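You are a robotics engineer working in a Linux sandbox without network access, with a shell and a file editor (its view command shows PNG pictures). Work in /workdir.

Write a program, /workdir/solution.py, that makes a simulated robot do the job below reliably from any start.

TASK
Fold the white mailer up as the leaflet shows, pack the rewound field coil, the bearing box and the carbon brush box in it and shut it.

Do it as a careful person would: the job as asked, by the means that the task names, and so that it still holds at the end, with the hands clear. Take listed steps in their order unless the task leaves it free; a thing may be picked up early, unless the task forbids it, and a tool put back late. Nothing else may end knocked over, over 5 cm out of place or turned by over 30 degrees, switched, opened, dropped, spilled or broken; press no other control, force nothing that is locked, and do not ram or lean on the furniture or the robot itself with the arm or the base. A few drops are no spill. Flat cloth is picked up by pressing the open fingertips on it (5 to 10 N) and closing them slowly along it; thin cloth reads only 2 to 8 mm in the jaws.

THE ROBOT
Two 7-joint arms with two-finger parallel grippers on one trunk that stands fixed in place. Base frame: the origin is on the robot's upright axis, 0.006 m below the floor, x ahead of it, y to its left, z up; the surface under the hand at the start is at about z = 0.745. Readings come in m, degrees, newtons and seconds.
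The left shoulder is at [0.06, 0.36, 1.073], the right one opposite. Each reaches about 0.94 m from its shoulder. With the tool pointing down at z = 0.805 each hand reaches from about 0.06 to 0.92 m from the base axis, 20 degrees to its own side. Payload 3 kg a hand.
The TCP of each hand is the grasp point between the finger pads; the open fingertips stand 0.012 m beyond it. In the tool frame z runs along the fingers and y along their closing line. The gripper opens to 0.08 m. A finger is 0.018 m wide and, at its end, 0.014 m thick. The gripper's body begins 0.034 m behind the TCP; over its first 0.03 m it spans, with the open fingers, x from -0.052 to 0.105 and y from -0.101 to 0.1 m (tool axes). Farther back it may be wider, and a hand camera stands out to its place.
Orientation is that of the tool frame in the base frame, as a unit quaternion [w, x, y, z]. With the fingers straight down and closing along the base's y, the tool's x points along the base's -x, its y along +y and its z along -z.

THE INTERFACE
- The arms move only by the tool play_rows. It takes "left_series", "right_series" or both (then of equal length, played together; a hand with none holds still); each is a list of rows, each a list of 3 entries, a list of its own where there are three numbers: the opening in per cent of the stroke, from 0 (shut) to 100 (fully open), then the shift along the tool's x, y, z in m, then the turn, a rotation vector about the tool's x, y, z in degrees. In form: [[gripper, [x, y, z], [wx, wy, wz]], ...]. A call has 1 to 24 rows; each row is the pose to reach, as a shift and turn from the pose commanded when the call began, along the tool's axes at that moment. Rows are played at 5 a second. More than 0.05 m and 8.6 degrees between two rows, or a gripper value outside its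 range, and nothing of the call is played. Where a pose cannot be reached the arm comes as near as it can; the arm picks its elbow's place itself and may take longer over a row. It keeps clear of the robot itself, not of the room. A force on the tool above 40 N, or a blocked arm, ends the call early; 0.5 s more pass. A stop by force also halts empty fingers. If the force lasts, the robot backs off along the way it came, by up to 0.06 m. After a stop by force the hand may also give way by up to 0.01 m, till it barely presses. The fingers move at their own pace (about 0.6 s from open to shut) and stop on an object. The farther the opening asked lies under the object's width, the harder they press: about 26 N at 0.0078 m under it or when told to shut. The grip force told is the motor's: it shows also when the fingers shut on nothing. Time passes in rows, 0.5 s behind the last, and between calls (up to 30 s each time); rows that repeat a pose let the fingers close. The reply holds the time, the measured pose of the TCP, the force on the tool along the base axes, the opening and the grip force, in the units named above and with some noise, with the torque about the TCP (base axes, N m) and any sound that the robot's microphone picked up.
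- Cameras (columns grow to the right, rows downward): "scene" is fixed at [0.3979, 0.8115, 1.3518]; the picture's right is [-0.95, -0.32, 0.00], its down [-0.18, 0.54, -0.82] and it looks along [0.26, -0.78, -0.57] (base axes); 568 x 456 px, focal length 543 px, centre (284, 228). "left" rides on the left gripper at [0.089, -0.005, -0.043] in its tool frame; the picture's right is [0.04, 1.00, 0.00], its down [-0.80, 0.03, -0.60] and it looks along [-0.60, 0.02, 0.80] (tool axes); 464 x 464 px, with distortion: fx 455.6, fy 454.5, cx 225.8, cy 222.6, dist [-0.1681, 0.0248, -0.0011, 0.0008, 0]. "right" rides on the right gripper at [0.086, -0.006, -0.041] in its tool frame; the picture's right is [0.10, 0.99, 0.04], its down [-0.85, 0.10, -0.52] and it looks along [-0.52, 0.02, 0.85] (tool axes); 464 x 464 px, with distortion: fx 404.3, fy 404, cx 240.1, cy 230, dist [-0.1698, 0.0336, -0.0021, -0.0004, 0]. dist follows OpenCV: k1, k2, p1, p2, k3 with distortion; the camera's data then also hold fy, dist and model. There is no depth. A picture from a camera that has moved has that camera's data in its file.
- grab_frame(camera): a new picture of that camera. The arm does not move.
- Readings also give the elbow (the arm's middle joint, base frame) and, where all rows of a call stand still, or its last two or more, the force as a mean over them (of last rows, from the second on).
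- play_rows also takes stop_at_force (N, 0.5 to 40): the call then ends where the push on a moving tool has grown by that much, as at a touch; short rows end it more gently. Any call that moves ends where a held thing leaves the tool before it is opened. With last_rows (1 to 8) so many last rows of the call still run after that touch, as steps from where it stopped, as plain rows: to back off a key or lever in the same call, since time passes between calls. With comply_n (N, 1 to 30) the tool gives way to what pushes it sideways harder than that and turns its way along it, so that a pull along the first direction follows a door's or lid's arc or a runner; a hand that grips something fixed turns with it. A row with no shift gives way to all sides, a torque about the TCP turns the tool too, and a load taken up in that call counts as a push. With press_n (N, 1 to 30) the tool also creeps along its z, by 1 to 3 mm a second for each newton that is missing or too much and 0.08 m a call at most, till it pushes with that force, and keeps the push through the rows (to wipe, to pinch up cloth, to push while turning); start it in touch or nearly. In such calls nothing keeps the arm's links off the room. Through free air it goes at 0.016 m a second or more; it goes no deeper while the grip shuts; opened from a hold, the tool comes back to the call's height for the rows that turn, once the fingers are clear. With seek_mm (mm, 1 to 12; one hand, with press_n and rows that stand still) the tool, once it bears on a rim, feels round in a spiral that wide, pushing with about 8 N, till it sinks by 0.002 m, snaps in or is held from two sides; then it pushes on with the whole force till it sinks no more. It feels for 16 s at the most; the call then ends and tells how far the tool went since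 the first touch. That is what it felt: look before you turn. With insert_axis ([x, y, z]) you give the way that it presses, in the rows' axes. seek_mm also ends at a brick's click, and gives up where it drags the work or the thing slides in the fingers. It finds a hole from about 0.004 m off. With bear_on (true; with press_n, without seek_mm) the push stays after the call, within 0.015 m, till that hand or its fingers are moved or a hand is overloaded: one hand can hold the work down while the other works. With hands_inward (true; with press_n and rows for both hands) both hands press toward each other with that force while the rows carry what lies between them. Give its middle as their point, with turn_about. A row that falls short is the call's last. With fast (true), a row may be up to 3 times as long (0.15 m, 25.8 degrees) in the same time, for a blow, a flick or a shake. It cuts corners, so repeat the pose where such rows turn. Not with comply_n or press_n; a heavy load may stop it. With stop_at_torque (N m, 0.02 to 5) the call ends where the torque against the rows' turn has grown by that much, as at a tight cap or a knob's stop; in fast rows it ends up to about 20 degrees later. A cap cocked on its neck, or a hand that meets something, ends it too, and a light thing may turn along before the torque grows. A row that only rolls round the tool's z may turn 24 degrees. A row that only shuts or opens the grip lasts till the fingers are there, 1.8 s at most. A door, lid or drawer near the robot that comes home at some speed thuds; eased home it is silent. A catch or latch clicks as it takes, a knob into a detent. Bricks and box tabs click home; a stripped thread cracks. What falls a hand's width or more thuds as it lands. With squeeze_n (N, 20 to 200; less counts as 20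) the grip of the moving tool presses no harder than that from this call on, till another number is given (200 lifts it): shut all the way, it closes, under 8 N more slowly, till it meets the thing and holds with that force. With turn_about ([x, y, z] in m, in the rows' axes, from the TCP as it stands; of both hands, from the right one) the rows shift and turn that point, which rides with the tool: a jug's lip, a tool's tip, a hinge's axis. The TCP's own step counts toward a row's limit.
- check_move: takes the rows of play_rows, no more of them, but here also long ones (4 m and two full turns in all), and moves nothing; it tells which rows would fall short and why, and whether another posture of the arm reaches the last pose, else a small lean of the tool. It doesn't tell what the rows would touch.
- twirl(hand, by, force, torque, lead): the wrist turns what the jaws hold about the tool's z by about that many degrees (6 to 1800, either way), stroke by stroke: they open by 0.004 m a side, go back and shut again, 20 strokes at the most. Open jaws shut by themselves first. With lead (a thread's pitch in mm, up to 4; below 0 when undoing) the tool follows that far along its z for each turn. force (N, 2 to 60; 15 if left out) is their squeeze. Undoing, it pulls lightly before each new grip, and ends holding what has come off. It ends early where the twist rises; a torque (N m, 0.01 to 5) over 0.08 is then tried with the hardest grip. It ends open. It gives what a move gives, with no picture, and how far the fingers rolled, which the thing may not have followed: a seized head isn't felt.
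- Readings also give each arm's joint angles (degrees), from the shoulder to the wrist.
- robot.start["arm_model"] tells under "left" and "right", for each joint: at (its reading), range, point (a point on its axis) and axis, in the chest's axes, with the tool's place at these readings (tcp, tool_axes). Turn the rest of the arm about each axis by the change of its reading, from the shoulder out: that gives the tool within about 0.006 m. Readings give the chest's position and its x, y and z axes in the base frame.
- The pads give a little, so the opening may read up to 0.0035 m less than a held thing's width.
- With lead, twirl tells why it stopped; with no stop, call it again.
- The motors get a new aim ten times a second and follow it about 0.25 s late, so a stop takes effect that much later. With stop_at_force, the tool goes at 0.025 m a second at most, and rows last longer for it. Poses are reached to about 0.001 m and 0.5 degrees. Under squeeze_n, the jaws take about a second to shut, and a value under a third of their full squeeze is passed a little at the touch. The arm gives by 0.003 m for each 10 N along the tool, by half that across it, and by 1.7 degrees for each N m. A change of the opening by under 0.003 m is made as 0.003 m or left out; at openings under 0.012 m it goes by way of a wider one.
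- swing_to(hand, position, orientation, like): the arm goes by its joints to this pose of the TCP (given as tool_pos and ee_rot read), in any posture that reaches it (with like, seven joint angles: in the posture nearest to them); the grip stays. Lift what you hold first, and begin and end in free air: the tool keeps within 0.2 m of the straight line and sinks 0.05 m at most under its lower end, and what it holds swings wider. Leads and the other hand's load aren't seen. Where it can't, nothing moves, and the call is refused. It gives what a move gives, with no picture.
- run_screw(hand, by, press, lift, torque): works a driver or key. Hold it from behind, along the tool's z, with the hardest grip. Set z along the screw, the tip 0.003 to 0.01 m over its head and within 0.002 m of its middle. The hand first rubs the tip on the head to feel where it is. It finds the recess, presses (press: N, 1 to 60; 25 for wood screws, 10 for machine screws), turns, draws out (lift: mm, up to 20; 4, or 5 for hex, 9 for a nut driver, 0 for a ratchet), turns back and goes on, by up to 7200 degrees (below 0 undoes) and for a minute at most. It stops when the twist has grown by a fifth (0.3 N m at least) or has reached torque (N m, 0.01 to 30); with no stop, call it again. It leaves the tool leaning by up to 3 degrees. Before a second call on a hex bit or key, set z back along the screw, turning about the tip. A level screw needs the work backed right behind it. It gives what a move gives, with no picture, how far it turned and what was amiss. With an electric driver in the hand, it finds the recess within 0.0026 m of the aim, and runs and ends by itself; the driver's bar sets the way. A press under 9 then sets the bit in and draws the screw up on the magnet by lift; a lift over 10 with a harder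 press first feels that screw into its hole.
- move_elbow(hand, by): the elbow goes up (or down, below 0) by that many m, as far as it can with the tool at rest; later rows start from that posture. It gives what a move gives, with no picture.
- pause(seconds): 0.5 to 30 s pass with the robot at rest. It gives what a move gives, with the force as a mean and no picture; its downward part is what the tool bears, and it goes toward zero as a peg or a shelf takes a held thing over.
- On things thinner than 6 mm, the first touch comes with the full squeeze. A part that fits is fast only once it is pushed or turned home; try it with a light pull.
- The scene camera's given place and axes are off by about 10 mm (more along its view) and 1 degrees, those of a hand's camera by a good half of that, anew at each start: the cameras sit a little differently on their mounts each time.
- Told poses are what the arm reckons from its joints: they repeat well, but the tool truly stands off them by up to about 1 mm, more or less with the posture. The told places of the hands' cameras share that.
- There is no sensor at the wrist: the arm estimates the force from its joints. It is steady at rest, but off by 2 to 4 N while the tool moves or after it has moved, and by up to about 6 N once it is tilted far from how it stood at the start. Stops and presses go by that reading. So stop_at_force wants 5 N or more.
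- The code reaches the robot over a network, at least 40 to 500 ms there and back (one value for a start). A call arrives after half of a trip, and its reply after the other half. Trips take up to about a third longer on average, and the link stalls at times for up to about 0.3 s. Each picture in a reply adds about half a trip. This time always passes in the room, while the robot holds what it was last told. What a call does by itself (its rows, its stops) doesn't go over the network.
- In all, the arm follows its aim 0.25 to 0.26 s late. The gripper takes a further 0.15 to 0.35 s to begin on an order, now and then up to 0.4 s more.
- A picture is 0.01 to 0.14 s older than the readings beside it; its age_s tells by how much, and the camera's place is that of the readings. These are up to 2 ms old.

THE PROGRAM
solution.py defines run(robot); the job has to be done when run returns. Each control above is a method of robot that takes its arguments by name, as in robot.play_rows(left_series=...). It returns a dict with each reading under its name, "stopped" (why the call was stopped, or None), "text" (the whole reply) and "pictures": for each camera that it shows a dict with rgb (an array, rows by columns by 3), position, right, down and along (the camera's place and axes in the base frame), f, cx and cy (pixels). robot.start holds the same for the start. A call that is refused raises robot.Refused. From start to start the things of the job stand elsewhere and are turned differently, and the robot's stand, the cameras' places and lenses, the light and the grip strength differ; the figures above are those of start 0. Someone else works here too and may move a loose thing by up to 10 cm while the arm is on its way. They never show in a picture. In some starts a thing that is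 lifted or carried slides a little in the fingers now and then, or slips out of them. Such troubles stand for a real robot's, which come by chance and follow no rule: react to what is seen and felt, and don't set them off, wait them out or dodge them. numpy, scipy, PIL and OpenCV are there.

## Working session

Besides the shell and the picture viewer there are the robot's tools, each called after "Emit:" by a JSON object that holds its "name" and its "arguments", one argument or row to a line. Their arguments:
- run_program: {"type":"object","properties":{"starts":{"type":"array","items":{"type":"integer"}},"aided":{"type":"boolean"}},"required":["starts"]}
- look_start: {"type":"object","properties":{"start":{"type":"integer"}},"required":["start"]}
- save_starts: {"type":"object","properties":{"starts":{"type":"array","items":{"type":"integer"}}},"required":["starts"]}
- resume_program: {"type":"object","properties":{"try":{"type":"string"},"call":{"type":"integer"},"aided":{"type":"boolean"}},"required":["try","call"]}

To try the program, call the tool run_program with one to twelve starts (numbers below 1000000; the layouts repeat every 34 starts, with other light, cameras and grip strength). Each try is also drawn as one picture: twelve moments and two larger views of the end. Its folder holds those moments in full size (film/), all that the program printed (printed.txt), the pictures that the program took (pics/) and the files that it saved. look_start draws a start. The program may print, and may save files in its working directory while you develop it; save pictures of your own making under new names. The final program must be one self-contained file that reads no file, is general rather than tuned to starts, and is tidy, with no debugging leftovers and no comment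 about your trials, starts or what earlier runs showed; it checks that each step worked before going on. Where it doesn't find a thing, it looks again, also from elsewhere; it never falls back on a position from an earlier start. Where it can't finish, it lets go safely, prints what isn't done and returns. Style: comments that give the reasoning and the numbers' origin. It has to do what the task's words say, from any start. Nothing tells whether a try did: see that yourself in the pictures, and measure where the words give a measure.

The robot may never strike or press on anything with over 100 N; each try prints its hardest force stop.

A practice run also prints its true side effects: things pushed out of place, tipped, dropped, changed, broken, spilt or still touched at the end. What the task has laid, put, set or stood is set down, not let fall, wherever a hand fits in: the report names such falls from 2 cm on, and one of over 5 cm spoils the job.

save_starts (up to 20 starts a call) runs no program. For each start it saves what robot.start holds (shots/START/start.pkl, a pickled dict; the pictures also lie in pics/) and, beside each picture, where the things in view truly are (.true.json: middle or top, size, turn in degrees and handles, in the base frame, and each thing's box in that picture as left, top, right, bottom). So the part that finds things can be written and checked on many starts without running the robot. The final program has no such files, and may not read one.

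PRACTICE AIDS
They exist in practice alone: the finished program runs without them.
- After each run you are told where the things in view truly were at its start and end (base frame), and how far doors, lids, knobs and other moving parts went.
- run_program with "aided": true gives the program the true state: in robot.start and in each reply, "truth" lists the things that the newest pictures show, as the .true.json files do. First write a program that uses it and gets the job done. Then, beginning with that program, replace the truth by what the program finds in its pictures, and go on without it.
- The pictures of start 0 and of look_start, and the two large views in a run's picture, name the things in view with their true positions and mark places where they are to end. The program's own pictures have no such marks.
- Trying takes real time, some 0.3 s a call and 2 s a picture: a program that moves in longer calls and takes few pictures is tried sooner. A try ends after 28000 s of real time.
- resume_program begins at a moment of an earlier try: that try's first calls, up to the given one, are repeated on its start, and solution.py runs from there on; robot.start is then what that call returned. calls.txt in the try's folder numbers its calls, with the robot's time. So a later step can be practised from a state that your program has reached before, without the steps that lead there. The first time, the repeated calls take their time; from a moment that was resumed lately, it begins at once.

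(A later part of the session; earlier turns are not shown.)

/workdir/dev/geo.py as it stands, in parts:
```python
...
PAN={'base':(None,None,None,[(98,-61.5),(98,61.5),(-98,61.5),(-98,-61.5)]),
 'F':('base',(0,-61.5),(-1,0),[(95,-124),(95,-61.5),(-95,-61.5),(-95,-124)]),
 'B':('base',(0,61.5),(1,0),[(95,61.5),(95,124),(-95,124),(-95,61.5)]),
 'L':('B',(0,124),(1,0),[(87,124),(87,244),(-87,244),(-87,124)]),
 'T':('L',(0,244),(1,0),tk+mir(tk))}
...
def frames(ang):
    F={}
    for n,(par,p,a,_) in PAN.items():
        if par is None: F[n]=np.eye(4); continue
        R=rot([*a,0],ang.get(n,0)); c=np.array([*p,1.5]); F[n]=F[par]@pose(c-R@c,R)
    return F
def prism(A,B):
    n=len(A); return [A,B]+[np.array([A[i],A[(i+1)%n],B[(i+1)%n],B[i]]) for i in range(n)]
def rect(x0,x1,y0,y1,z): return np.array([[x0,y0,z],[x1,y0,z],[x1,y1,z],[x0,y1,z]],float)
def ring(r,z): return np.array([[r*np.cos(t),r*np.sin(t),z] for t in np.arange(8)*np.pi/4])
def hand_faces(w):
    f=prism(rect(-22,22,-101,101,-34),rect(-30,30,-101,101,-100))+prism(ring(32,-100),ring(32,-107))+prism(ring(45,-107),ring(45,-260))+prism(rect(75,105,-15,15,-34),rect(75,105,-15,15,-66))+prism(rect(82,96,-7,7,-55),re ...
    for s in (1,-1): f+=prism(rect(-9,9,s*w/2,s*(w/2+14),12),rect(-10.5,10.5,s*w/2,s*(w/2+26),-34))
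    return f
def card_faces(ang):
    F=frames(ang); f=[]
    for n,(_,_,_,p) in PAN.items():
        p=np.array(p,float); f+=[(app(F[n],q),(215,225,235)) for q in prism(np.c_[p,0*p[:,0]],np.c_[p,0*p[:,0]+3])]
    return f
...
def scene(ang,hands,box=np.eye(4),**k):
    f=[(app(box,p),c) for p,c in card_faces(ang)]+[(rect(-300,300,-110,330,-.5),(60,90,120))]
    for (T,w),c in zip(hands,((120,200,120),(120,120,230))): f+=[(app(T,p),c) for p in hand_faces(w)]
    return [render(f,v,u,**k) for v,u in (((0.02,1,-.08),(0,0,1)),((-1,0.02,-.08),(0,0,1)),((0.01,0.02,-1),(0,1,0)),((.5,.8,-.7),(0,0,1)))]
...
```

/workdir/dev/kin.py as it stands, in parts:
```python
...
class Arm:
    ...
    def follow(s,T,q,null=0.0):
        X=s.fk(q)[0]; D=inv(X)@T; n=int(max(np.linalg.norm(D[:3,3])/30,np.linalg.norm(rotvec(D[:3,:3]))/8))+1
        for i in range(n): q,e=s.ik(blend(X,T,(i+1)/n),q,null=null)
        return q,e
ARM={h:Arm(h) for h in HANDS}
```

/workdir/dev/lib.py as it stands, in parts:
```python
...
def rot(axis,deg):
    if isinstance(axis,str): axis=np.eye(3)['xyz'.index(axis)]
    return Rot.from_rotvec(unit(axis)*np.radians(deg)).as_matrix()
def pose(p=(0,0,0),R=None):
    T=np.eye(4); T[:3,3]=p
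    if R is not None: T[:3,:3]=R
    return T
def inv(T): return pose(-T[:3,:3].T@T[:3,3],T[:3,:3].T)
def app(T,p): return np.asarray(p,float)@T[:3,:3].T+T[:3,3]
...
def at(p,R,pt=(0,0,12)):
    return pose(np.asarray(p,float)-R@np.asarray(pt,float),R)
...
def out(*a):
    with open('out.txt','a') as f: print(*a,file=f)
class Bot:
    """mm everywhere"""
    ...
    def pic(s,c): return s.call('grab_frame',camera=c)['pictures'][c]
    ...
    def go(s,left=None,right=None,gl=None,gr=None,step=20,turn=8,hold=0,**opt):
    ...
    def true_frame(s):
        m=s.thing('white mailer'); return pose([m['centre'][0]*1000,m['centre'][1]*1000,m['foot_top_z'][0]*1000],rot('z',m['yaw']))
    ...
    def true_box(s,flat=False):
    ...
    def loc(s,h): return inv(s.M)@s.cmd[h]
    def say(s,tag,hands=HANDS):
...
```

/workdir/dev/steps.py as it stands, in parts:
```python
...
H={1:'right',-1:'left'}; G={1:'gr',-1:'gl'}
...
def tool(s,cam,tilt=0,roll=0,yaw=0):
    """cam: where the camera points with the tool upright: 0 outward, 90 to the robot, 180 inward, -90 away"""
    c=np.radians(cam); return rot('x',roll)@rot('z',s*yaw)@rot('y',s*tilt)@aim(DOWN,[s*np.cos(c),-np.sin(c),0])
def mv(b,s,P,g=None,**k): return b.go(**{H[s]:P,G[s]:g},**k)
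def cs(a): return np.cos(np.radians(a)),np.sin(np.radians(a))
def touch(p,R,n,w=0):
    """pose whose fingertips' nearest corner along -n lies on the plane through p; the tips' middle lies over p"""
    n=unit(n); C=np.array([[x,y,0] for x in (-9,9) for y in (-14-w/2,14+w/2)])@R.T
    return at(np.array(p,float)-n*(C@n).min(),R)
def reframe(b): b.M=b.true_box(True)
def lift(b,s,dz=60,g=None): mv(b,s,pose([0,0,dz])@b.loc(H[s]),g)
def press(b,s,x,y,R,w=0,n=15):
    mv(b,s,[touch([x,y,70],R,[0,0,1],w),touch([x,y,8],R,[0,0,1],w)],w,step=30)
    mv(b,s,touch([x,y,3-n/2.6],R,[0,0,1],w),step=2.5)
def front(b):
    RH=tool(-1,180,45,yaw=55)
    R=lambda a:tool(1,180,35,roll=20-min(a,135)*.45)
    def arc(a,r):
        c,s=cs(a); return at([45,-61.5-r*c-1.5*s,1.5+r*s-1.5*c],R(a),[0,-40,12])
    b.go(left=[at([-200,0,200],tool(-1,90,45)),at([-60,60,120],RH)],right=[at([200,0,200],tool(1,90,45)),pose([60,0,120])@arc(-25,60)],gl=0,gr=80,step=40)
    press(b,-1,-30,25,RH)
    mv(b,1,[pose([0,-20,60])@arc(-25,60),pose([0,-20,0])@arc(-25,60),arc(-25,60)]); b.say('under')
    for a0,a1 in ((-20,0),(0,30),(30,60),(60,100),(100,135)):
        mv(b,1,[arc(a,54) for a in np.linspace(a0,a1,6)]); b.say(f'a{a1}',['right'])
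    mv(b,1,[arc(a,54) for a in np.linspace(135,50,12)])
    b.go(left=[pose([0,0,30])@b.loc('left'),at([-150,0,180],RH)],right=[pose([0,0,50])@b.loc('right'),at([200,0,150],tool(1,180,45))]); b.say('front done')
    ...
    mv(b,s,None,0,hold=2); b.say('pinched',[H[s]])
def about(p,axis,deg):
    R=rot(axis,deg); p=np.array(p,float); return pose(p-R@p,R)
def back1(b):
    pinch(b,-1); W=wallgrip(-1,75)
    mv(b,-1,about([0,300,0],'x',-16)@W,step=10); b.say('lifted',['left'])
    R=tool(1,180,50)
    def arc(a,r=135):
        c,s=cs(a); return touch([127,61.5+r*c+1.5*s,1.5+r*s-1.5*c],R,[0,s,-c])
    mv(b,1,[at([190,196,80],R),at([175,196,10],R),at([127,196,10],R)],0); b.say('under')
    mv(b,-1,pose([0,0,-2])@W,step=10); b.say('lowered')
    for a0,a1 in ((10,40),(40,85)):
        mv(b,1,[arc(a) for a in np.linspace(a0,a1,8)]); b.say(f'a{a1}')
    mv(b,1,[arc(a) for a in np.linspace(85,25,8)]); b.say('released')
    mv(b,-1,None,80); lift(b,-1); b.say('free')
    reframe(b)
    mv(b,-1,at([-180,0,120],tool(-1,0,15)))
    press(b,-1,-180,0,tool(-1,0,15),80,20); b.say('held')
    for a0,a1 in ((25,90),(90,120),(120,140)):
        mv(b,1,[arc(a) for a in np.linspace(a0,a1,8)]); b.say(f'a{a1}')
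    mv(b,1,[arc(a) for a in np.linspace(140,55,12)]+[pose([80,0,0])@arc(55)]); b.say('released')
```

Emit:
{"name": "run_program", "arguments": {
  "starts": [3],
  "aided": true
}}

```text
start 3: the program ran to its end; ended at 70 s after 46 calls; force stops 2, the hardest at 40 N; side effects: none; picture: runs/018_start3/film.png
truly, at the start (base frame, m): white mailer middle [0.573, 0.029, 0.738], turned -86.0 degrees; rewound field coil middle [0.665, 0.396, 0.746], turned -65.0 degrees; white mailer inside top [0.577, 0.029, 0.739], turned -86.0 degrees; bearing box middle [0.654, -0.335, 0.745], turned 16.0 degrees; carbon brush box middle [0.542, -0.275, 0.745], turned -79.0 degrees; white mailer left inner wall middle [0.56, 0.228, 0.738], turned to 0.0 degrees (shut 90.0, open 0.0); white mailer left wall top middle [0.562, 0.193, 0.738], turned to 0.0 degrees (shut 90.0, open 0.0); white mailer left outer wall middle [0.565, 0.159, 0.738], turned to 0.0 degrees (shut 90.0, open 0.0); white mailer left front ear middle [0.474, 0.145, 0.738], turned to -0.0 degrees (shut 90.0, open 0.0); white mailer left back ear middle [0.657, 0.157, 0.738], turned to 0.0 degrees (shut 90.0, open 0.0); white mailer right inner wall middle [0.587, -0.17, 0.738], turned to 0.0 degrees (shut 90.0, open 0.0); white mailer right wall top middle [0.585, -0.136, 0.738], turned to 0.0 degrees (shut 90.0, open 0.0); white mailer right outer wall middle [0.582, -0.101, 0.738], turned to 0.0 degrees (shut 90.0, open 0.0); white mailer right front ear middle [0.49, -0.099, 0.738], turned to -0.0 degrees (shut 90.0, open 0.0); white mailer right back ear middle [0.673, -0.087, 0.738], turned to 0.0 degrees (shut 90.0, open 0.0); white mailer left lid wing middle [0.751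, 0.152, 0.738], turned to 0.0 degrees (shut 90.0, open 0.0)
truly, at the end (base frame, m): white mailer middle [0.569, 0.029, 0.738], turned -88.0 degrees; rewound field coil middle [0.665, 0.396, 0.746], turned -65.0 degrees; white mailer inside top [0.573, 0.029, 0.739], turned -88.0 degrees; bearing box middle [0.654, -0.335, 0.745], turned 16.0 degrees; carbon brush box middle [0.542, -0.275, 0.745], turned -79.0 degrees; white mailer back wall middle [0.662, 0.033, 0.738], turned to 0.0 degrees (shut 90.0, open 0.0); white mailer right back ear middle [0.666, -0.089, 0.738], turned to 0.3 degrees (shut 90.0, open 0.0); white mailer lid middle [0.753, 0.037, 0.738], turned to -0.0 degrees (shut 90.0, open 0.0); white mailer right outer wall middle [0.574, -0.101, 0.738], turned to 0.0 degrees (shut 90.0, open 0.0); white mailer left back ear middle [0.655, 0.155, 0.738], turned to 0.1 degrees (shut 90.0, open 0.0); white mailer front wall middle [0.476, 0.025, 0.738], turned to 0.0 degrees (shut 90.0, open 0.0); white mailer left outer wall middle [0.563, 0.159, 0.738], turned to 0.0 degrees (shut 90.0, open 0.0); white mailer right wall top middle [0.576, -0.136, 0.738], turned to 0.0 degrees (shut 90.0, open 0.0); white mailer right lid wing middle [0.759, -0.074, 0.738], turned to 0.0 degrees (shut 90.0, open 0.0); white mailer left lid wing middle [0.749, 0.147, 0.738], turned to 0.0 degrees (shut 90.0, open 0.0); white mailer left wall top middle [0.562, 0.194, 0.738], turned to -0.0 degrees (shut 90.0, open 0.0)
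truly, parts that move: white mailer left inner wall turns from 90 (shut) to 0 (open) degrees: 0 at the start, 0 to 0 on the way, 0 at the end; white mailer left wall top turns from 90 (shut) to 0 (open) degrees: 0 at the start, 0 to 0 on the way, -0 at the end; white mailer left outer wall turns from 90 (shut) to 0 (open) degrees: 0 at the start, 0 to 0 on the way, 0 at the end; white mailer left front ear turns from 90 (shut) to 0 (open) degrees: -0 at the start, -0 to -0 on the way, -0 at the end; white mailer left back ear turns from 90 (shut) to 0 (open) degrees: 0 at the start, 0 to 0.1 on the way, 0.1 at the end; white mailer right inner wall turns from 90 (shut) to 0 (open) degrees: 0 at the start, 0 to 0 on the way, 0 at the end; white mailer right wall top turns from 90 (shut) to 0 (open) degrees: 0 at the start, 0 to 0 on the way, 0 at the end; white mailer right outer wall turns from 90 (shut) to 0 (open) degrees: 0 at the start, 0 to 0 on the way, 0 at the end
```

```bash
cd /workdir; ./last | cut -c1-220
```

```text
/workdir/runs/018_start3/
4 press 80 8 0 L[0,60,4 e3.7 F-1,-2,7 g79.9/0] box 0,1,0/0,0,0 
5 drag L[1,32,4 e4.1 F-1,4,8 g79.9/0] box 1,-13,0/0,0,0 
6 drag L[1,59,4 e3.9 F-2,-6,9 g79.9/0] box 1,1,0/0,0,0 
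7 drag L[30,61,3 e3.5 F-5,-1,8 g79.9/0] box 11,2,0/0,0,0 
8 drag L[31,60,4 e3.9 F-1,-1,8 g79.9/0] box 13,-1,0/0,0,2 
9 drag L[2,59,4 e4.5 F1,-1,7 g79.6/0] box 0,3,0/0,0,0 
13 press 80 18 0 L[1,60,3 e7.5 F-2,-4,13 g79.9/0] box 0,0,0/0,0,0 
14 drag L[1,34,3 e8.2 F0,5,10 g79.9/0] box 0,-18,0/0,0,0 
15 drag L[2,59,4 e7.9 F0,-6,13 g79.6/0] box 1,0,0/0,0,0 
16 drag L[28,63,4 e8.0 F-8,-1,14 g79.6/0] box 13,3,0/0,0,0 
17 drag L[30,63,4 e8.0 F-2,2,12 g79.9/0] box 17,-2,0/0,0,2 
18 drag L[3,61,4 e8.1 F5,-2,13 g79.9/0] box 0,2,0/0,0,0 
22 press 0 12 0 L[0,60,3 e4.9 F-2,-4,11 g0.0/21] box 0,0,0/0,0,0 
23 drag L[0,33,3 e5.7 F-2,6,9 g0.0/21] box 1,-24,0/0,0,0 
   ! 24 {'stopped': 'stopped in row 5 (left hand): the force on the tool passed its limit at 40 N (the readings are from after the stop); the commanded pose is now the measured one'}
24 drag L[1,50,4 e0.0 F-3,1,2 g0.4/0] box 2,-12,0/0,0,0 
25 drag L[31,50,4 e0.7 F-1,0,1 g0.0/0] box 4,-12,0/0,0,0 
26 drag L[35,50,4 e0.9 F-1,0,-1 g0.0/0] box 4,-13,0/0,0,0 
27 drag L[2,49,4 e1.4 F0,1,0 g0.0/0] box 3,-13,0/0,0,0 
31 press 80 12 20 L[1,60,6 e5.1 F-3,-4,10 g79.9/0] box 0,0,0/0,0,0 
32 drag L[1,32,7 e5.5 F0,4,9 g79.9/0] box 1,-19,0/0,0,0 
33 drag L[2,58,7 e5.6 F2,-2,6 g79.9/0] box 1,1,0/0,0,0 
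34 drag L[29,61,6 e5.2 F-7,0,11 g79.9/0] box 17,4,0/0,0,0 
35 drag L[31,61,7 e5.4 F-2,1,10 g79.9/0] box 21,0,0/0,0,2 
36 drag L[3,59,6 e6.1 F3,-3,10 g79.6/0] box 4,5,0/0,0,-1 
40 press 80 12 -20 L[1,60,7 e5.3 F-3,-4,10 g79.9/0] box 0,0,0/0,0,0 
41 drag L[1,33,6 e5.9 F-2,5,8 g79.9/0] box 1,-19,0/0,0,1 
   ! 42 {'stopped': 'stopped in row 5 (left hand): the force on the tool passed its limit at 40 N (the readings are from after the stop); the commanded pose is now the measured one'}
42 drag L[1,49,6 e0.0 F-1,0,1 g79.9/0] box 1,-4,0/0,0,0 
43 drag L[31,49,6 e0.4 F-3,1,3 g79.9/0] box 2,-4,0/0,0,0 
44 drag L[35,50,7 e0.6 F-2,0,4 g79.9/0] box 3,-4,0/0,0,1 
45 drag L[1,49,7 e0.4 F2,2,3 g79.9/0] box -7,-1,0/0,0,0 
```

```bash
cd /workdir; cat > solution.py <<'E'
import sys; sys.path.insert(0,'/workdir/dev')
from steps import *
def run(robot):
    b=Bot(robot); b.M=b.true_frame(); b.M[2,3]+=.4; reframe(b)
    mv(b,1,at([300,0,250],tool(1,90,20)))
    for w,n,tilt,step in ((80,4,0,6),(80,10,0,2),(80,10,0,15),(80,25,0,5),(0,6,0,5),(0,6,15,5),(30,10,0,5)):
        reframe(b); R=tool(-1,90,tilt)
        press(b,-1,0,20,R,w,n); mv(b,-1,b.loc('left'),hold=2); b.say(f'press {w} {n} {tilt} {step}',['left'])
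        for D in (pose([0,-15,0]),pose([0,-15,0]),pose([0,-15,0]),pose([0,45,0])):
            mv(b,-1,D@b.loc('left'),step=step,turn=4); b.say('drag',['left'])
        lift(b,-1)
E
```

```text
(no output)
```

Emit:
{"name": "run_program", "arguments": {
  "starts": [3],
  "aided": true
}}

```text
start 3: the program ran to its end; ended at 83 s after 57 calls; force stops 3, the hardest at 40 N; side effects: none; picture: runs/019_start3/film.png
truly, at the start (base frame, m): white mailer middle [0.573, 0.029, 0.738], turned -86.0 degrees; rewound field coil middle [0.665, 0.396, 0.746], turned -65.0 degrees; white mailer inside top [0.577, 0.029, 0.739], turned -86.0 degrees; bearing box middle [0.654, -0.335, 0.745], turned 16.0 degrees; carbon brush box middle [0.542, -0.275, 0.745], turned -79.0 degrees; white mailer left inner wall middle [0.56, 0.228, 0.738], turned to 0.0 degrees (shut 90.0, open 0.0); white mailer left wall top middle [0.562, 0.193, 0.738], turned to 0.0 degrees (shut 90.0, open 0.0); white mailer left outer wall middle [0.565, 0.159, 0.738], turned to 0.0 degrees (shut 90.0, open 0.0); white mailer left front ear middle [0.474, 0.145, 0.738], turned to -0.0 degrees (shut 90.0, open 0.0); white mailer left back ear middle [0.657, 0.157, 0.738], turned to 0.0 degrees (shut 90.0, open 0.0); white mailer right inner wall middle [0.587, -0.17, 0.738], turned to 0.0 degrees (shut 90.0, open 0.0); white mailer right wall top middle [0.585, -0.136, 0.738], turned to 0.0 degrees (shut 90.0, open 0.0); white mailer right outer wall middle [0.582, -0.101, 0.738], turned to 0.0 degrees (shut 90.0, open 0.0); white mailer right front ear middle [0.49, -0.099, 0.738], turned to -0.0 degrees (shut 90.0, open 0.0); white mailer right back ear middle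 [0.673, -0.087, 0.738], turned to 0.0 degrees (shut 90.0, open 0.0); white mailer left lid wing middle [0.751, 0.152, 0.738], turned to 0.0 degrees (shut 90.0, open 0.0)
truly, at the end (base frame, m): white mailer middle [0.526, 0.012, 0.738], turned -85.0 degrees; rewound field coil middle [0.665, 0.396, 0.746], turned -65.0 degrees; white mailer inside top [0.53, 0.013, 0.739], turned -85.0 degrees; bearing box middle [0.654, -0.335, 0.745], turned 16.0 degrees; carbon brush box middle [0.542, -0.275, 0.745], turned -79.0 degrees; white mailer back wall middle [0.619, 0.02, 0.738], turned to 0.0 degrees (shut 90.0, open 0.0); white mailer front wall middle [0.433, 0.005, 0.738], turned to 0.0 degrees (shut 90.0, open 0.0); white mailer left outer wall middle [0.515, 0.142, 0.738], turned to 0.0 degrees (shut 90.0, open 0.0); white mailer right outer wall middle [0.536, -0.117, 0.738], turned to 0.0 degrees (shut 90.0, open 0.0); white mailer left back ear middle [0.607, 0.142, 0.738], turned to 0.0 degrees (shut 90.0, open 0.0); white mailer right back ear middle [0.627, -0.102, 0.738], turned to 0.0 degrees (shut 90.0, open 0.0); white mailer left front ear middle [0.424, 0.127, 0.738], turned to 0.0 degrees (shut 90.0, open 0.0); white mailer right front ear middle [0.444, -0.117, 0.738], turned to 0.0 degrees (shut 90.0, open 0.0); white mailer left wall top middle [0.512, 0.177, 0.738], turned to 0.0 degrees (shut 90.0, open 0.0); white mailer lid middle [0.71, 0.028, 0.738], turned to -0.0 degrees (shut 90.0, open 0.0); white mailer right wall top middle [0.539, -0.152, 0.738], turned to 0.0 degrees (shut 90.0, open 0.0)
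truly, parts that move: white mailer left inner wall turns from 90 (shut) to 0 (open) degrees: 0 at the start, 0 to 0 on the way, 0 at the end; white mailer left wall top turns from 90 (shut) to 0 (open) degrees: 0 at the start, 0 to 0 on the way, 0 at the end; white mailer left outer wall turns from 90 (shut) to 0 (open) degrees: 0 at the start, 0 to 0 on the way, 0 at the end; white mailer left front ear turns from 90 (shut) to 0 (open) degrees: -0 at the start, -0 to -0 on the way, 0 at the end; white mailer left back ear turns from 90 (shut) to 0 (open) degrees: 0 at the start, 0 to 0 on the way, 0 at the end; white mailer right inner wall turns from 90 (shut) to 0 (open) degrees: 0 at the start, 0 to 0 on the way, 0 at the end; white mailer right wall top turns from 90 (shut) to 0 (open) degrees: 0 at the start, 0 to 0 on the way, 0 at the end; white mailer right outer wall turns from 90 (shut) to 0 (open) degrees: 0 at the start, 0 to 0 on the way, 0 at the end
```

```bash
cd /workdir; ./last | cut -c1-120
```

```text
/workdir/runs/019_start3/
4 press 80 4 0 6 L[0,20,4 e2.0 F0,-1,6 g79.9/0] box 0,1,0/0,0,0 
5 drag L[0,6,4 e2.3 F-1,3,5 g79.9/0] box 1,-6,0/0,0,0 
6 drag L[0,-10,4 e2.2 F-2,2,4 g79.9/0] box 1,-14,0/0,0,0 
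7 drag L[0,-24,4 e2.3 F-2,2,5 g79.9/0] box 1,-22,0/0,0,0 
8 drag L[0,20,4 e2.2 F0,-2,7 g79.9/0] box 1,-1,0/0,0,0 
12 press 80 10 0 2 L[0,20,3 e4.3 F-2,-4,9 g79.9/0] box 0,0,0/0,0,0 
13 drag L[1,7,4 e5.1 F0,3,7 g79.9/0] box 0,-10,0/0,0,0 
14 drag L[1,-8,4 e4.9 F-1,2,6 g79.9/0] box 0,-22,0/0,0,0 
15 drag L[1,-23,4 e4.9 F-3,2,8 g79.9/0] box 1,-34,0/0,0,0 
16 drag L[1,20,3 e4.3 F-1,-4,12 g79.9/0] box 1,-2,0/0,0,0 
20 press 80 10 0 15 L[1,20,4 e4.4 F-5,-4,10 g79.9/0] box 0,0,0/0,0,0 
21 drag L[0,7,4 e5.0 F2,3,4 g79.9/0] box 0,-9,0/0,0,0 
22 drag L[1,-8,4 e4.9 F-2,6,8 g79.9/0] box 0,-19,0/0,0,1 
23 drag L[0,-23,4 e5.0 F-1,3,11 g79.9/0] box 0,-28,0/0,0,1 
   ! 24 {'stopped': 'stopped in row 2 (left hand): the force on the tool passed its limit at 40 N (the readings are from
24 drag L[1,-20,4 e0.0 F0,2,3 g79.9/0] box 1,-26,0/0,0,1 
28 press 80 25 0 5 L[1,21,3 e10.1 F-5,-7,22 g79.9/0] box 0,0,0/0,0,0 
29 drag L[1,12,4 e12.6 F-2,10,18 g79.9/0] box 1,-8,0/0,0,0 
30 drag L[2,-4,4 e12.0 F-3,9,18 g79.9/0] box 2,-23,0/0,0,0 
31 drag L[1,-19,4 e12.1 F-3,8,20 g79.9/0] box 1,-37,0/0,0,0 
   ! 32 {'stopped': 'stopped in row 7 (left hand): the force on the tool passed its limit at 40 N (the readings are from
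32 drag L[3,1,4 e0.0 F-1,0,0 g79.9/0] box 3,-20,0/0,0,0 
36 press 0 6 0 5 L[0,20,3 e2.7 F-4,-2,8 g0.0/21] box 0,0,0/0,0,0 
37 drag L[1,7,4 e3.7 F-3,3,6 g0.0/20] box 1,-8,0/0,0,0 
38 drag L[0,-9,4 e3.3 F-2,4,8 g0.0/20] box 1,-17,0/0,0,0 
39 drag L[0,-24,4 e3.1 F-2,4,6 g0.0/20] box 2,-28,0/0,0,0 
40 drag L[1,20,4 e3.0 F-1,-3,5 g0.0/20] box 4,4,0/0,0,0 
44 press 0 6 15 5 L[0,20,6 e2.2 F-2,-3,6 g0.0/20] box 0,0,0/0,0,0 
45 drag L[0,7,7 e3.3 F-2,5,5 g0.0/20] box 0,-10,0/0,0,0 
46 drag L[0,-8,7 e3.0 F-3,3,6 g0.0/20] box 1,-23,0/0,0,0 
47 drag L[0,-23,7 e3.3 F-2,3,6 g0.0/20] box 1,-36,0/0,0,1 
48 drag L[0,19,6 e2.0 F-2,-4,6 g0.0/20] box 2,-1,0/0,0,0 
52 press 30 10 0 5 L[1,20,4 e4.5 F-3,-2,10 g29.5/0] box 0,0,0/0,0,0 
53 drag L[1,7,4 e5.1 F-2,3,10 g29.9/0] box 0,-10,0/0,0,0 
54 drag L[1,-7,4 e5.3 F-1,4,7 g29.9/0] box 0,-20,0/0,0,0 
55 drag L[1,-22,4 e5.3 F-3,6,10 g29.9/0] box 0,-32,0/0,0,0 
   ! 56 {'stopped': 'stopped in row 9 (left hand): the force on the tool passed its limit at 40 N (the readings are from
56 drag L[1,15,4 e0.0 F0,-2,2 g29.9/0] box 2,-3,0/0,0,-1 
```

```bash
cd /workdir
cd dev; cat > clear.py <<'E'
from geo import *
from matplotlib_free import *
E
cat > clear.py <<'E'
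from geo import *
def _pts(p,d=6):
    p=np.array(p,float); o=[]
    for a,b in zip(p,np.roll(p,-1,0)):
        n=int(np.linalg.norm(b-a)/3)+1; o+=[a+(b-a)*i/n for i in range(n)]
    for x in np.arange(p[:,0].min()+3,p[:,0].max(),d):
        for y in np.arange(p[:,1].min()+3,p[:,1].max(),d):
            if cv2.pointPolygonTest(p.astype(np.float32),(float(x),float(y)),False)>0: o.append([x,y])
    o=np.array(o); return np.c_[o,0*o[:,0]+1.5]
PTS={n:_pts(v[3]) for n,v in PAN.items()}
def parts(w):
    P={'body':((-20,-101,-108),(20,101,-34)),'mid':((-28,-45,-108),(28,45,-70)),'block':((-52,-16,-84),(-20,16,-43)),'cam':((75,-16,-85),(108,16,-43)),'stalk':((20,-8,-100),(80,8,-68)),
       'wrist':((-43,-43,-270),(43,43,-108)),'knob':((20,-78,-145),(78,-20,-108)),'cable':((-6,40,-132),(6,105,-70))}
    for s in (1,-1):
        P[f'root{s}']=((-10,min(s*(w/2+3),s*(w/2+25)),-34),(10,max(s*(w/2+3),s*(w/2+25)),-18))
        P[f'tip{s}']=((-9,min(s*w/2,s*(w/2+14)),-18),(9,max(s*w/2,s*(w/2+14)),12))
    return P
def sd(Q,lo,hi):
    d=np.maximum(np.array(lo)-Q,Q-np.array(hi)); return np.linalg.norm(np.maximum(d,0),axis=1)+np.minimum(d.max(1),0)
def corners(lo,hi,n=2): return np.array(np.meshgrid(*[np.linspace(a,b,n) for a,b in zip(lo,hi)])).reshape(3,-1).T
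def cloud(ang,box=np.eye(4)):
    F=frames(ang); return np.vstack([app(box@F[n],PTS[n]) for n in PAN]),np.concatenate([[n]*len(PTS[n]) for n in PAN])
def clearance(T,w,cl,touch=(),edge=-1e9):
    """(distance, part, panel); fingers may touch the panels named"""
    X,N=cl; Q=app(inv(T),X); best=(1e9,); free=~np.isin(N,touch)
    for n,(lo,hi) in parts(w).items():
        fing=n[:3] in('tip','roo'); d=sd(Q,lo,hi)-1.5
        if fing: d=np.where(free,d,1e9)
        i=d.argmin(); best=min(best,(round(d[i],1),n,str(N[i])))
        if not(fing and 'bench' in touch):
            C=app(T,corners(lo,hi,3)); best=min(best,(round(np.maximum(C[:,2],edge-C[:,1]).min(),1),n,'bench'))
    return best
def between(T1,w1,T2,w2):
    best=(1e9,)
    for (A,wa),(B,wb) in (((T1,w1),(T2,w2)),((T2,w2),(T1,w1))):
        for m,(lo,hi) in parts(wa).items():
            Q=app(inv(B)@A,corners(lo,hi,5))
            for n,(l,h) in parts(wb).items(): best=min(best,(round(sd(Q,l,h).min(),1),m,n))
    return best
def joints(h,path,x=500,y=0,yaw=-90,q=None):
    M=pose([x,y,740],rot('z',yaw)); a=ARM[h]; q=a.q0 if q is None else q; Q=[]; E=0
    for T in path: q,e=a.follow(M@T,q); Q.append(q); E=max(E,e)
    return np.array(Q),E
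def draw(frames_,**k):
    cv2.imwrite('/workdir/tmp/a.png',np.vstack([np.hstack(scene(*f,**k)) for f in frames_]))
E
python3 - <<'E'
s=open('geo.py').read()
a=s.index('def hand_faces'); b=s.index('def card_faces')
s=s[:a]+'''def hand_faces(w):
    bx=lambda l,h:prism(rect(l[0],h[0],l[1],h[1],l[2]),rect(l[0],h[0],l[1],h[1],h[2]))
    f=bx((-20,-101,-108),(20,101,-34))+bx((-52,-16,-84),(-28,16,-43))+bx((77,-14,-83),(106,14,-45))+bx((25,-75,-145),(70,-25,-110))+prism(ring(45,-107),ring(45,-260))+prism(rect(72,96,-5,5,-68),rect(15,39,-5,5,-98))
    for s in (1,-1): f+=prism(rect(-9,9,s*w/2,s*(w/2+14),12),rect(-10.5,10.5,s*w/2,s*(w/2+26),-34))
    return f
'''+s[b:]
open('geo.py','w').write(s)
E
cat > ../tmp/t1.py <<'E'
import sys; sys.path.insert(0,'/workdir/dev')
from clear import *; from steps import *
np.set_printoptions(suppress=True,precision=0,linewidth=200)
print(ARM['left'].lim.T)
for cam,tilt in ((0,15),(0,30),(180,20),(180,35),(180,50)):
  for x in (370,550):
    R=lambda a:tool(-1,cam,tilt,roll=np.interp(a,[55,135],[35,-35]))
    def arc(a,r):
        c,s=cs(a); return at([-50,-61.5-r*c-1.5*s,1.5+r*s-1.5*c],R(a),[0,40*(1 if cam==180 else -1),12])
    P=[at([-200,0,200],tool(-1,90,45)),pose([-60,0,120])@arc(-25,60)]+[arc(a,50) for a in (-25,20,55,90,135)]
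    Q,E=joints('left',P,x); print(cam,tilt,x,round(E,1),Q[2],Q[4],Q[-1])
  print([clearance(arc(a,48),80,cloud({'F':max(a,0)}),['F'],-90) for a in (-25,20,55,90,120,135)])
E
python3 ../tmp/t1.py
```

```text
[[-164.  -99. -164.    6. -164.  -33. -209.]
 [ 164.   99.  164.  174.  164.  179.  119.]]
0 15 370 0.0 [ -42.  -57.  128.  145.  164.   16. -153.] [ -39.  -47.  118.  148.  155.   11. -155.] [-107.  -38.  141.  127.   63.   67.  -99.]
0 15 550 171.6 [  87.   45.  -40.  126.  164.   16. -194.] [  86.   35.  -41.  127.  157.    9. -194.] [ -10.   65.   50.   97.  146.  -33. -209.]
[(np.float64(8.8), 'body', 'F'), (np.float64(15.8), 'tip-1', 'bench'), (np.float64(23.3), 'body', 'F'), (np.float64(23.4), 'body', 'F'), (np.float64(4.0), 'tip1', 'base'), (np.float64(-19.3), 'tip1', 'bench')]
0 30 370 7.0 [  -4.  -99.  134.  156.  164.   47. -100.] [  -4.  -99.  127.  163.  158.   54. -100.] [ -72.  -99.  102.  134.  122.  130. -102.]
0 30 550 0.0 [  65.   34.  -25.  133.  160.   32. -209.] [  64.   25.  -26.  134.  153.   24. -206.] [ 34.  48. -15.  98.  56.  71. -96.]
[(np.float64(-8.9), 'cam', 'bench'), (np.float64(14.5), 'tip-1', 'bench'), (np.float64(13.9), 'body', 'F'), (np.float64(14.0), 'body', 'F'), (np.float64(2.8), 'tip1', 'base'), (np.float64(-21.1), 'tip1', 'bench')]
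180 20 370 0.0 [-35. -62. 126. 149. 164.  24.  34.] [-32. -53. 115. 153. 154.  21.  33.] [-97. -45. 130. 128.  75.  76.  75.]
180 20 550 0.0 [ 82.  41. -37. 129. 164.  22. -19.] [ 81.  31. -39. 130. 157.  15. -18.] [ 35.  49. -15.  95.  45.  72.  91.]
[(np.float64(6.0), 'body', 'F'), (np.float64(15.4), 'tip1', 'bench'), (np.float64(20.4), 'body', 'F'), (np.float64(20.6), 'body', 'F'), (np.float64(3.5), 'tip-1', 'base'), (np.float64(-19.9), 'tip-1', 'bench')]
180 35 370 56.4 [-10. -98. 127. 158. 164.  50.  74.] [-22. -72. 116. 162. 164.  48.  42.] [-83. -67. 113. 133. 103. 104.  68.]
180 35 550 0.0 [ 25.  32.   9. 133. 160.  31. -49.] [ 23.  23.  11. 134. 155.  24. -43.] [  8.  47.  13. 102.  41.  59.  90.]
[(np.float64(-3.4), 'body', 'F'), (np.float64(12.0), 'body', 'F'), (np.float64(10.2), 'body', 'F'), (np.float64(10.4), 'body', 'F'), (np.float64(2.3), 'tip-1', 'base'), (np.float64(-22.9), 'body', 'bench')]
180 50 370 0.0 [ 61.  26. -12. 160. 164.  65. -39.] [ 61.  11. -14. 163. 159.  54. -37.] [ 42.  32. -16. 136.  87.  67.  56.]
180 50 550 0.0 [ 18.  34.  10. 136. 139.  46. -39.] [ 17.  24.  12. 138. 135.  41. -31.] [ 11.  46.   7. 105.  62.  63.  75.]
[(np.float64(-10.2), 'body', 'lfe'), (np.float64(1.8), 'body', 'lfe'), (np.float64(0.5), 'body', 'lfe'), (np.float64(0.6), 'body', 'lfe'), (np.float64(0.8), 'body', 'lfe'), (np.float64(-32.7), 'body', 'bench')]
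```

```bash
cd /workdir; cat > tmp/t1.py <<'E'
import sys; sys.path.insert(0,'/workdir/dev')
from clear import *; from steps import *
np.set_printoptions(suppress=True,precision=0,linewidth=200,legacy='1.25')
for cam,tilt,r0 in ((90,0,35),(45,0,35),(45,-10,35),(0,0,28)):
  for x in (370,550):
    R=lambda a:tool(-1,cam,tilt,roll=np.interp(a,[55,135],[r0,-5]))
    def arc(a,r):
        c,s=cs(a); return at([-30,-61.5-r*c-10*s,1.5+r*s-10*c],R(a))
    P=[at([-100,-50,200],tool(-1,cam,0))]+[arc(a,50) for a in (-15,20,55,90,135)]
    Q,E=joints('left',P,x); print(cam,tilt,x,round(E,1),Q[1],Q[3],Q[-1])
  print([clearance(arc(a,50),0,cloud({'F':max(a,0)}),['F'],-90) for a in (-15,20,55,90,120,135)])
for g in (50,60,70):
  def wing(B,B0,w):
    c,s=cs(B); return at([125,61.5+138*c,1.5+138*s],tool(1,180,g,roll=B0-90),[0,-w/2*SG,0])
  SG=np.sign(tool(1,180,g,roll=-45)[2,1])
  S=[(15,50,80),(30,50,80),(45,45,80),(45,45,3),(90,90,3),(120,120,3),(135,135,3)]
  print(g,SG,[clearance(wing(*k),k[2],cloud({'F':80,'B':k[0]}),['rw']) for k in S])
  for x in (400,550):
    Q,E=joints('right',[at([200,100,200],tool(1,90,45)),at([200,100,200],tool(1,180,45))]+[wing(*k) for k in S],x); print(x,round(E,1),Q[2],Q[6],Q[-1])
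E
python3 tmp/t1.py
```

```text
90 0 370 0.0 [133.  54. -54. 156. -26. -14. 119.] [139.  44. -65. 160. -30.  -8. 113.] [ 41.  17.   8. 147.   5.  20.  44.]
90 0 550 0.0 [104.  64. -58. 137. -46. -23. 119.] [104.  51. -62. 140. -53. -17. 116.] [ 17.  32.  18. 120. -12.  34.  43.]
[(9.8, 'tip-1', 'bench'), (14.5, 'tip-1', 'bench'), (31.6, 'tip-1', 'bench'), (35.6, 'body', 'F'), (39.3, 'body', 'F'), (40.2, 'tip-1', 'base')]
45 0 370 0.0 [  17.   36.   43.  148. -112.   55.  115.] [  11.   23.   50.  152. -103.   47.  108.] [-17.  34.  56. 143. -53.  32.  40.]
45 0 550 0.0 [  57.   35.  -15.  128. -115.   18.  114.] [  59.   27.  -18.  133. -105.   16.  101.] [ 12.  33.  23. 120. -17.  35.   1.]
[(3.9, 'tip1', 'bench'), (14.9, 'tip1', 'bench'), (27.4, 'tip-1', 'bench'), (35.6, 'body', 'F'), (39.3, 'body', 'F'), (39.5, 'tip1', 'base')]
45 -10 370 0.0 [ 27.  35.  38. 144. -95.  56. 107.] [ 21.  23.  44. 149. -86.  51.  99.] [ -6.  31.  51. 139. -44.  41.  37.]
45 -10 550 0.0 [ 54.  35.  -9. 129. -91.  27.  93.] [ 53.  26.  -9. 133. -84.  28.  83.] [ 22.  34.  16. 114. -20.  44.   6.]
[(4.2, 'tip1', 'bench'), (15.5, 'tip1', 'bench'), (26.9, 'tip-1', 'bench'), (31.8, 'body', 'F'), (35.8, 'body', 'F'), (37.9, 'body', 'F')]
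0 0 370 0.0 [  28.   30.   30.  147. -107.   38.   67.] [ 24.  18.  33. 151. -97.  32.  58.] [ -5.  26.  46. 145. -38.  25. -15.]
0 0 550 0.0 [  67.   39.  -28.  126. -106.    3.   63.] [ 71.  30. -34. 133. -86.   3.  39.] [ 15.  33.  20. 120. -14.  34. -46.]
[(4.8, 'tip1', 'bench'), (15.7, 'tip1', 'bench'), (30.1, 'tip-1', 'bench'), (34.7, 'body', 'F'), (39.0, 'body', 'F'), (39.8, 'tip1', 'base')]
50 -1.0 [(3.0, 'body', 'bench'), (9.3, 'body', 'rw'), (8.5, 'body', 'rw'), (8.5, 'body', 'rw'), (8.5, 'body', 'rw'), (8.5, 'body', 'rw'), (8.5, 'body', 'rw')]
400 0.0 [ 14.  41.  -5. 107.  62.  76.  77.] [ 21.   8.  -1. 146.  85.  47.  35.] [ 25.   6.   2. 166. 145.  56. -48.]
550 0.0 [ 7. 65. -2. 63. 56. 88. 94.] [ 13.  25.   0. 119.  73.  51.  46.] [ 14.  19.   5. 143. 131.  49. -38.]
60 -1.0 [(-2.2, 'body', 'bench'), (10.1, 'body', 'rw'), (9.5, 'body', 'rw'), (9.5, 'body', 'rw'), (9.5, 'body', 'rw'), (9.5, 'body', 'rw'), (9.5, 'body', 'rw')]
400 0.0 [ 12.  42.  -5. 110.  71.  78.  72.] [ 17.  11.  -2. 145.  90.  57.  28.] [ 20.  10.   0. 165. 131.  66. -45.]
550 0.0 [ 5. 63. -0. 70. 64. 85. 89.] [  8.  28.   2. 119.  79.  59.  40.] [  7.  22.   6. 142. 119.  58. -35.]
70 -1.0 [(-7.5, 'body', 'bench'), (11.6, 'body', 'rw'), (11.2, 'body', 'rw'), (11.2, 'body', 'rw'), (11.2, 'body', 'rw'), (11.2, 'body', 'rw'), (11.2, 'body', 'rw')]
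400 0.0 [ 10.  43.  -4. 112.  79.  81.  66.] [ 13.  15.  -3. 145.  93.  68.  22.] [ 14.  16.  -1. 162. 118.  75. -45.]
550 0.0 [ 3. 62.  2. 75. 72. 84. 84.] [  4.  31.   4. 117.  84.  67.  34.] [  2.  26.   7. 139. 108.  68. -33.]
```

```bash
cd /workdir; python3 - <<'E'
s=open('dev/steps.py').read()
s=s[:s.index('def front(b)')]+'''def about(p,axis,deg):
    R=rot(axis,deg); p=np.array(p,float); return pose(p-R@p,R)
up=lambda T,z,x=0,y=0:pose([x,y,z])@T
def front(b):
    RH=tool(1,90,0,roll=-45)
    R=lambda a:tool(-1,45,np.interp(a,[55,135],[-10,5]),roll=np.interp(a,[55,135],[35,0]))
    def arc(a,r=52):
        c,s=cs(a); return touch([-60,-61.5-r*c-1.5*s,1.5+r*s-1.5*c],R(a),[0,-s,-c])
    U=at([-60,-112,-15],R(0))
    b.go(left=up(U,130,y=-10),right=at([45,30,100],RH),gl=0,gr=80,step=40)
    press(b,1,45,30,RH,80,22)
    mv(b,-1,[up(U,40,y=-30),up(U,0,y=-30),U]); b.say('under')
    for a0,a1 in ((0,30),(30,100),(100,135)):
        mv(b,-1,[arc(a) for a in np.linspace(a0,a1,6)]); b.say(f'a{a1}',['left'])
    mv(b,-1,[arc(a) for a in np.linspace(135,55,8)]+[up(arc(55),60)]); b.say('front done')
def wallgrip(s,a=90,x=55,r=50):
    c,sn=cs(a); return at([s*x,-61.5-r*c,1.5+r*sn],tool(s,0,0,roll=90-a),[0,0,0])
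def pinch(b,s,a=90):
    mv(b,s,[pose([0,0,70])@wallgrip(s,a),wallgrip(s,a)],80,step=30)
    mv(b,s,None,0,hold=2); b.say('pinched',[H[s]])
def wing(B,B0=None,w=0,r=138,x=125):
    c,s=cs(B); return at([x,61.5+r*c,1.5+r*s],tool(1,180,55,roll=(B if B0 is None else B0)-90),[0,w/2,0])
def where(b,n,p):
    from geo import frames
    return np.round(app(inv(b.M)@b.true_box()@frames(b.ang)[n],p))
'''
open('dev/steps.py','w').write(s)
E
cat > solution.py <<'E'
import sys; sys.path.insert(0,'/workdir/dev')
from steps import *
def run(robot):
    b=Bot(robot); b.M=b.true_frame(); b.M[2,3]+=.4; reframe(b)
    R=tool(-1,90,15)
    press(b,-1,0,40,R,0,6)
    mv(b,-1,pose([0,-68,0])@b.loc('left'),step=5); b.say('dragged',['left']); lift(b,-1); reframe(b)
    front(b); b.pic('scene'); reframe(b)
    pinch(b,-1)
    mv(b,1,[up(b.loc('right'),60),at([230,200,130],tool(1,180,55,roll=-40))])
    W=wallgrip(-1)
    for z,a in ((40,10),(70,20),(100,25),(130,25)):
        mv(b,-1,up(about([0,0,0],'y',-a)@W,z),step=10); b.say('lifted',['left']); out(where(b,'rw',[[141,200,0],[100,200,0]]),where(b,'ri',[228,0,0]))
    b.pic('scene')
    mv(b,-1,W,step=10); mv(b,-1,None,80); b.say('down')
E
```

```text
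(no output)
```

Emit:
{"name": "run_program", "arguments": {
  "starts": [3],
  "aided": true
}}

```text
start 3: the program ran to its end; ended at 42 s after 23 calls; force stops 0; side effects: none; picture: runs/020_start3/film.png
truly, at the start (base frame, m): white mailer middle [0.573, 0.029, 0.738], turned -86.0 degrees; rewound field coil middle [0.665, 0.396, 0.746], turned -65.0 degrees; white mailer inside top [0.577, 0.029, 0.739], turned -86.0 degrees; bearing box middle [0.654, -0.335, 0.745], turned 16.0 degrees; carbon brush box middle [0.542, -0.275, 0.745], turned -79.0 degrees; white mailer left inner wall middle [0.56, 0.228, 0.738], turned to 0.0 degrees (shut 90.0, open 0.0); white mailer left wall top middle [0.562, 0.193, 0.738], turned to 0.0 degrees (shut 90.0, open 0.0); white mailer left outer wall middle [0.565, 0.159, 0.738], turned to 0.0 degrees (shut 90.0, open 0.0); white mailer left front ear middle [0.474, 0.145, 0.738], turned to -0.0 degrees (shut 90.0, open 0.0); white mailer left back ear middle [0.657, 0.157, 0.738], turned to 0.0 degrees (shut 90.0, open 0.0); white mailer right inner wall middle [0.587, -0.17, 0.738], turned to 0.0 degrees (shut 90.0, open 0.0); white mailer right wall top middle [0.585, -0.136, 0.738], turned to 0.0 degrees (shut 90.0, open 0.0); white mailer right outer wall middle [0.582, -0.101, 0.738], turned to 0.0 degrees (shut 90.0, open 0.0); white mailer right front ear middle [0.49, -0.099, 0.738], turned to -0.0 degrees (shut 90.0, open 0.0); white mailer right back ear middle [0.673, -0.087, 0.738], turned to 0.0 degrees (shut 90.0, open 0.0); white mailer left lid wing middle [0.751, 0.152, 0.738], turned to 0.0 degrees (shut 90.0, open 0.0)
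truly, at the end (base frame, m): white mailer middle [0.534, 0.025, 0.738], turned -88.0 degrees; rewound field coil middle [0.665, 0.396, 0.746], turned -65.0 degrees; white mailer inside top [0.538, 0.025, 0.739], turned -88.0 degrees; bearing box middle [0.654, -0.335, 0.745], turned 16.0 degrees; carbon brush box middle [0.542, -0.275, 0.745], turned -79.0 degrees; white mailer front wall middle [0.458, 0.022, 0.765], turned to 62.0 degrees (shut 90.0, open 0.0); white mailer left front ear middle [0.454, 0.145, 0.765], turned to 0.5 degrees (shut 90.0, open 0.0); white mailer left outer wall middle [0.529, 0.155, 0.738], turned to 0.5 degrees (shut 90.0, open 0.0); white mailer left wall top middle [0.528, 0.19, 0.739], turned to 1.2 degrees (shut 90.0, open 0.0); white mailer left inner wall middle [0.526, 0.224, 0.74], turned to 1.3 degrees (shut 90.0, open 0.0); white mailer back wall middle [0.627, 0.029, 0.738], turned to -0.0 degrees (shut 90.0, open 0.0); white mailer left back ear middle [0.621, 0.151, 0.739], turned to 1.3 degrees (shut 90.0, open 0.0); white mailer right front ear middle [0.463, -0.1, 0.765], turned to 0.0 degrees (shut 90.0, open 0.0); white mailer right lid wing middle [0.724, -0.078, 0.738], turned to 0.0 degrees (shut 90.0, open 0.0); white mailer right outer wall middle [0.539, -0.105, 0.738], turned to 0.3 degrees (shut 90.0, open 0.0); white mailer right back ear middle [0.631, -0.094, 0.738], turned to 0.0 degrees (shut 90.0, open 0.0)
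truly, parts that move: white mailer left inner wall turns from 90 (shut) to 0 (open) degrees: 0 at the start, 0 to 5.8 on the way, 1.3 at the end; white mailer left wall top turns from 90 (shut) to 0 (open) degrees: 0 at the start, 0 to 6.6 on the way, 1.2 at the end; white mailer left outer wall turns from 90 (shut) to 0 (open) degrees: 0 at the start, 0 to 2.2 on the way, 0.5 at the end; white mailer left front ear turns from 90 (shut) to 0 (open) degrees: -0 at the start, -0 to 0.5 on the way, 0.5 at the end; white mailer left back ear turns from 90 (shut) to 0 (open) degrees: 0 at the start, 0 to 1.4 on the way, 1.3 at the end; white mailer right inner wall turns from 90 (shut) to 0 (open) degrees: 0 at the start, 0 to 0 on the way, -0 at the end; white mailer right wall top turns from 90 (shut) to 0 (open) degrees: 0 at the start, 0 to 0 on the way, -0 at the end; white mailer right outer wall turns from 90 (shut) to 0 (open) degrees: 0 at the start, 0 to 0.8 on the way, 0.3 at the end
```

```bash
cd /workdir; ./last | cut -c1-220; ./show
```

```text
/workdir/runs/020_start3/
3 dragged L[0,-26,6 e2.8 F-2,2,4 g0.0/18] box 1,-51,0/0,0,1 
8 under L[-63,-117,-16 e5.7 F-9,-15,-2 g0.0/19] R[46,36,10 e10.6 F4,6,18 g79.9/0] box 1,10,0/0,0,-3 
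9 a30 L[-61,-115,12 e2.1 F-4,-3,-4 g0.0/18] box 1,9,4/-3,0,-2 B=4 F=16
10 a100 L[-60,-70,54 e2.1 F2,-3,-6 g0.0/18] box 0,10,2/-1,0,-3 B=1 F=83
11 a135 L[-59,-35,49 e1.5 F1,-4,1 g0.0/18] box 0,10,0/0,0,-3 F=124
12 front done L[-60,-106,94 e0.4 F-2,-1,0 g0.0/18] R[45,36,10 e10.4 F4,5,19 g79.9/0] box 0,10,0/0,0,-2 F=62
15 pinched L[-55,-62,40 e0.4 F-1,0,0 g2.9/26] box 0,0,0/0,0,0 F=90
17 lifted L[-61,-61,70 e0.4 F-1,1,1 g2.9/25] box 1,0,36/-4,-10,0 F=86 lo=2 lt=2
[[141. 201.  49.]
 [100. 200.  42.]] [225.   2.  78.]
18 lifted L[-66,-62,89 e0.9 F1,-1,-2 g2.9/26] box 2,-1,65/-6,-20,-1 F=84 li=6 lt=7
[[141. 198.  94.]
 [102. 198.  80.]] [216.  -1. 142.]
19 lifted L[-67,-62,113 e0.6 F0,1,2 g2.9/26] box 5,-2,91/-10,-25,-2 F=80
[[148. 195. 118.]
 [111. 195. 101.]] [212.  -2. 187.]
20 lifted L[-66,-62,143 e0.5 F0,-1,1 g2.9/26] box 8,-3,114/-17,-25,-4 F=73 li=1 lo=1 lt=1
[[162. 187. 122.]
 [124. 188. 105.]] [215.  -4. 211.]
23 down L[-54,-62,40 e0.8 F-1,2,0 g79.6/0] R[230,200,130 e0.3 F1,-2,-1 g79.9/0] box 0,3,0/0,0,0 F=62
/workdir/runs/020_start3/ 2
```

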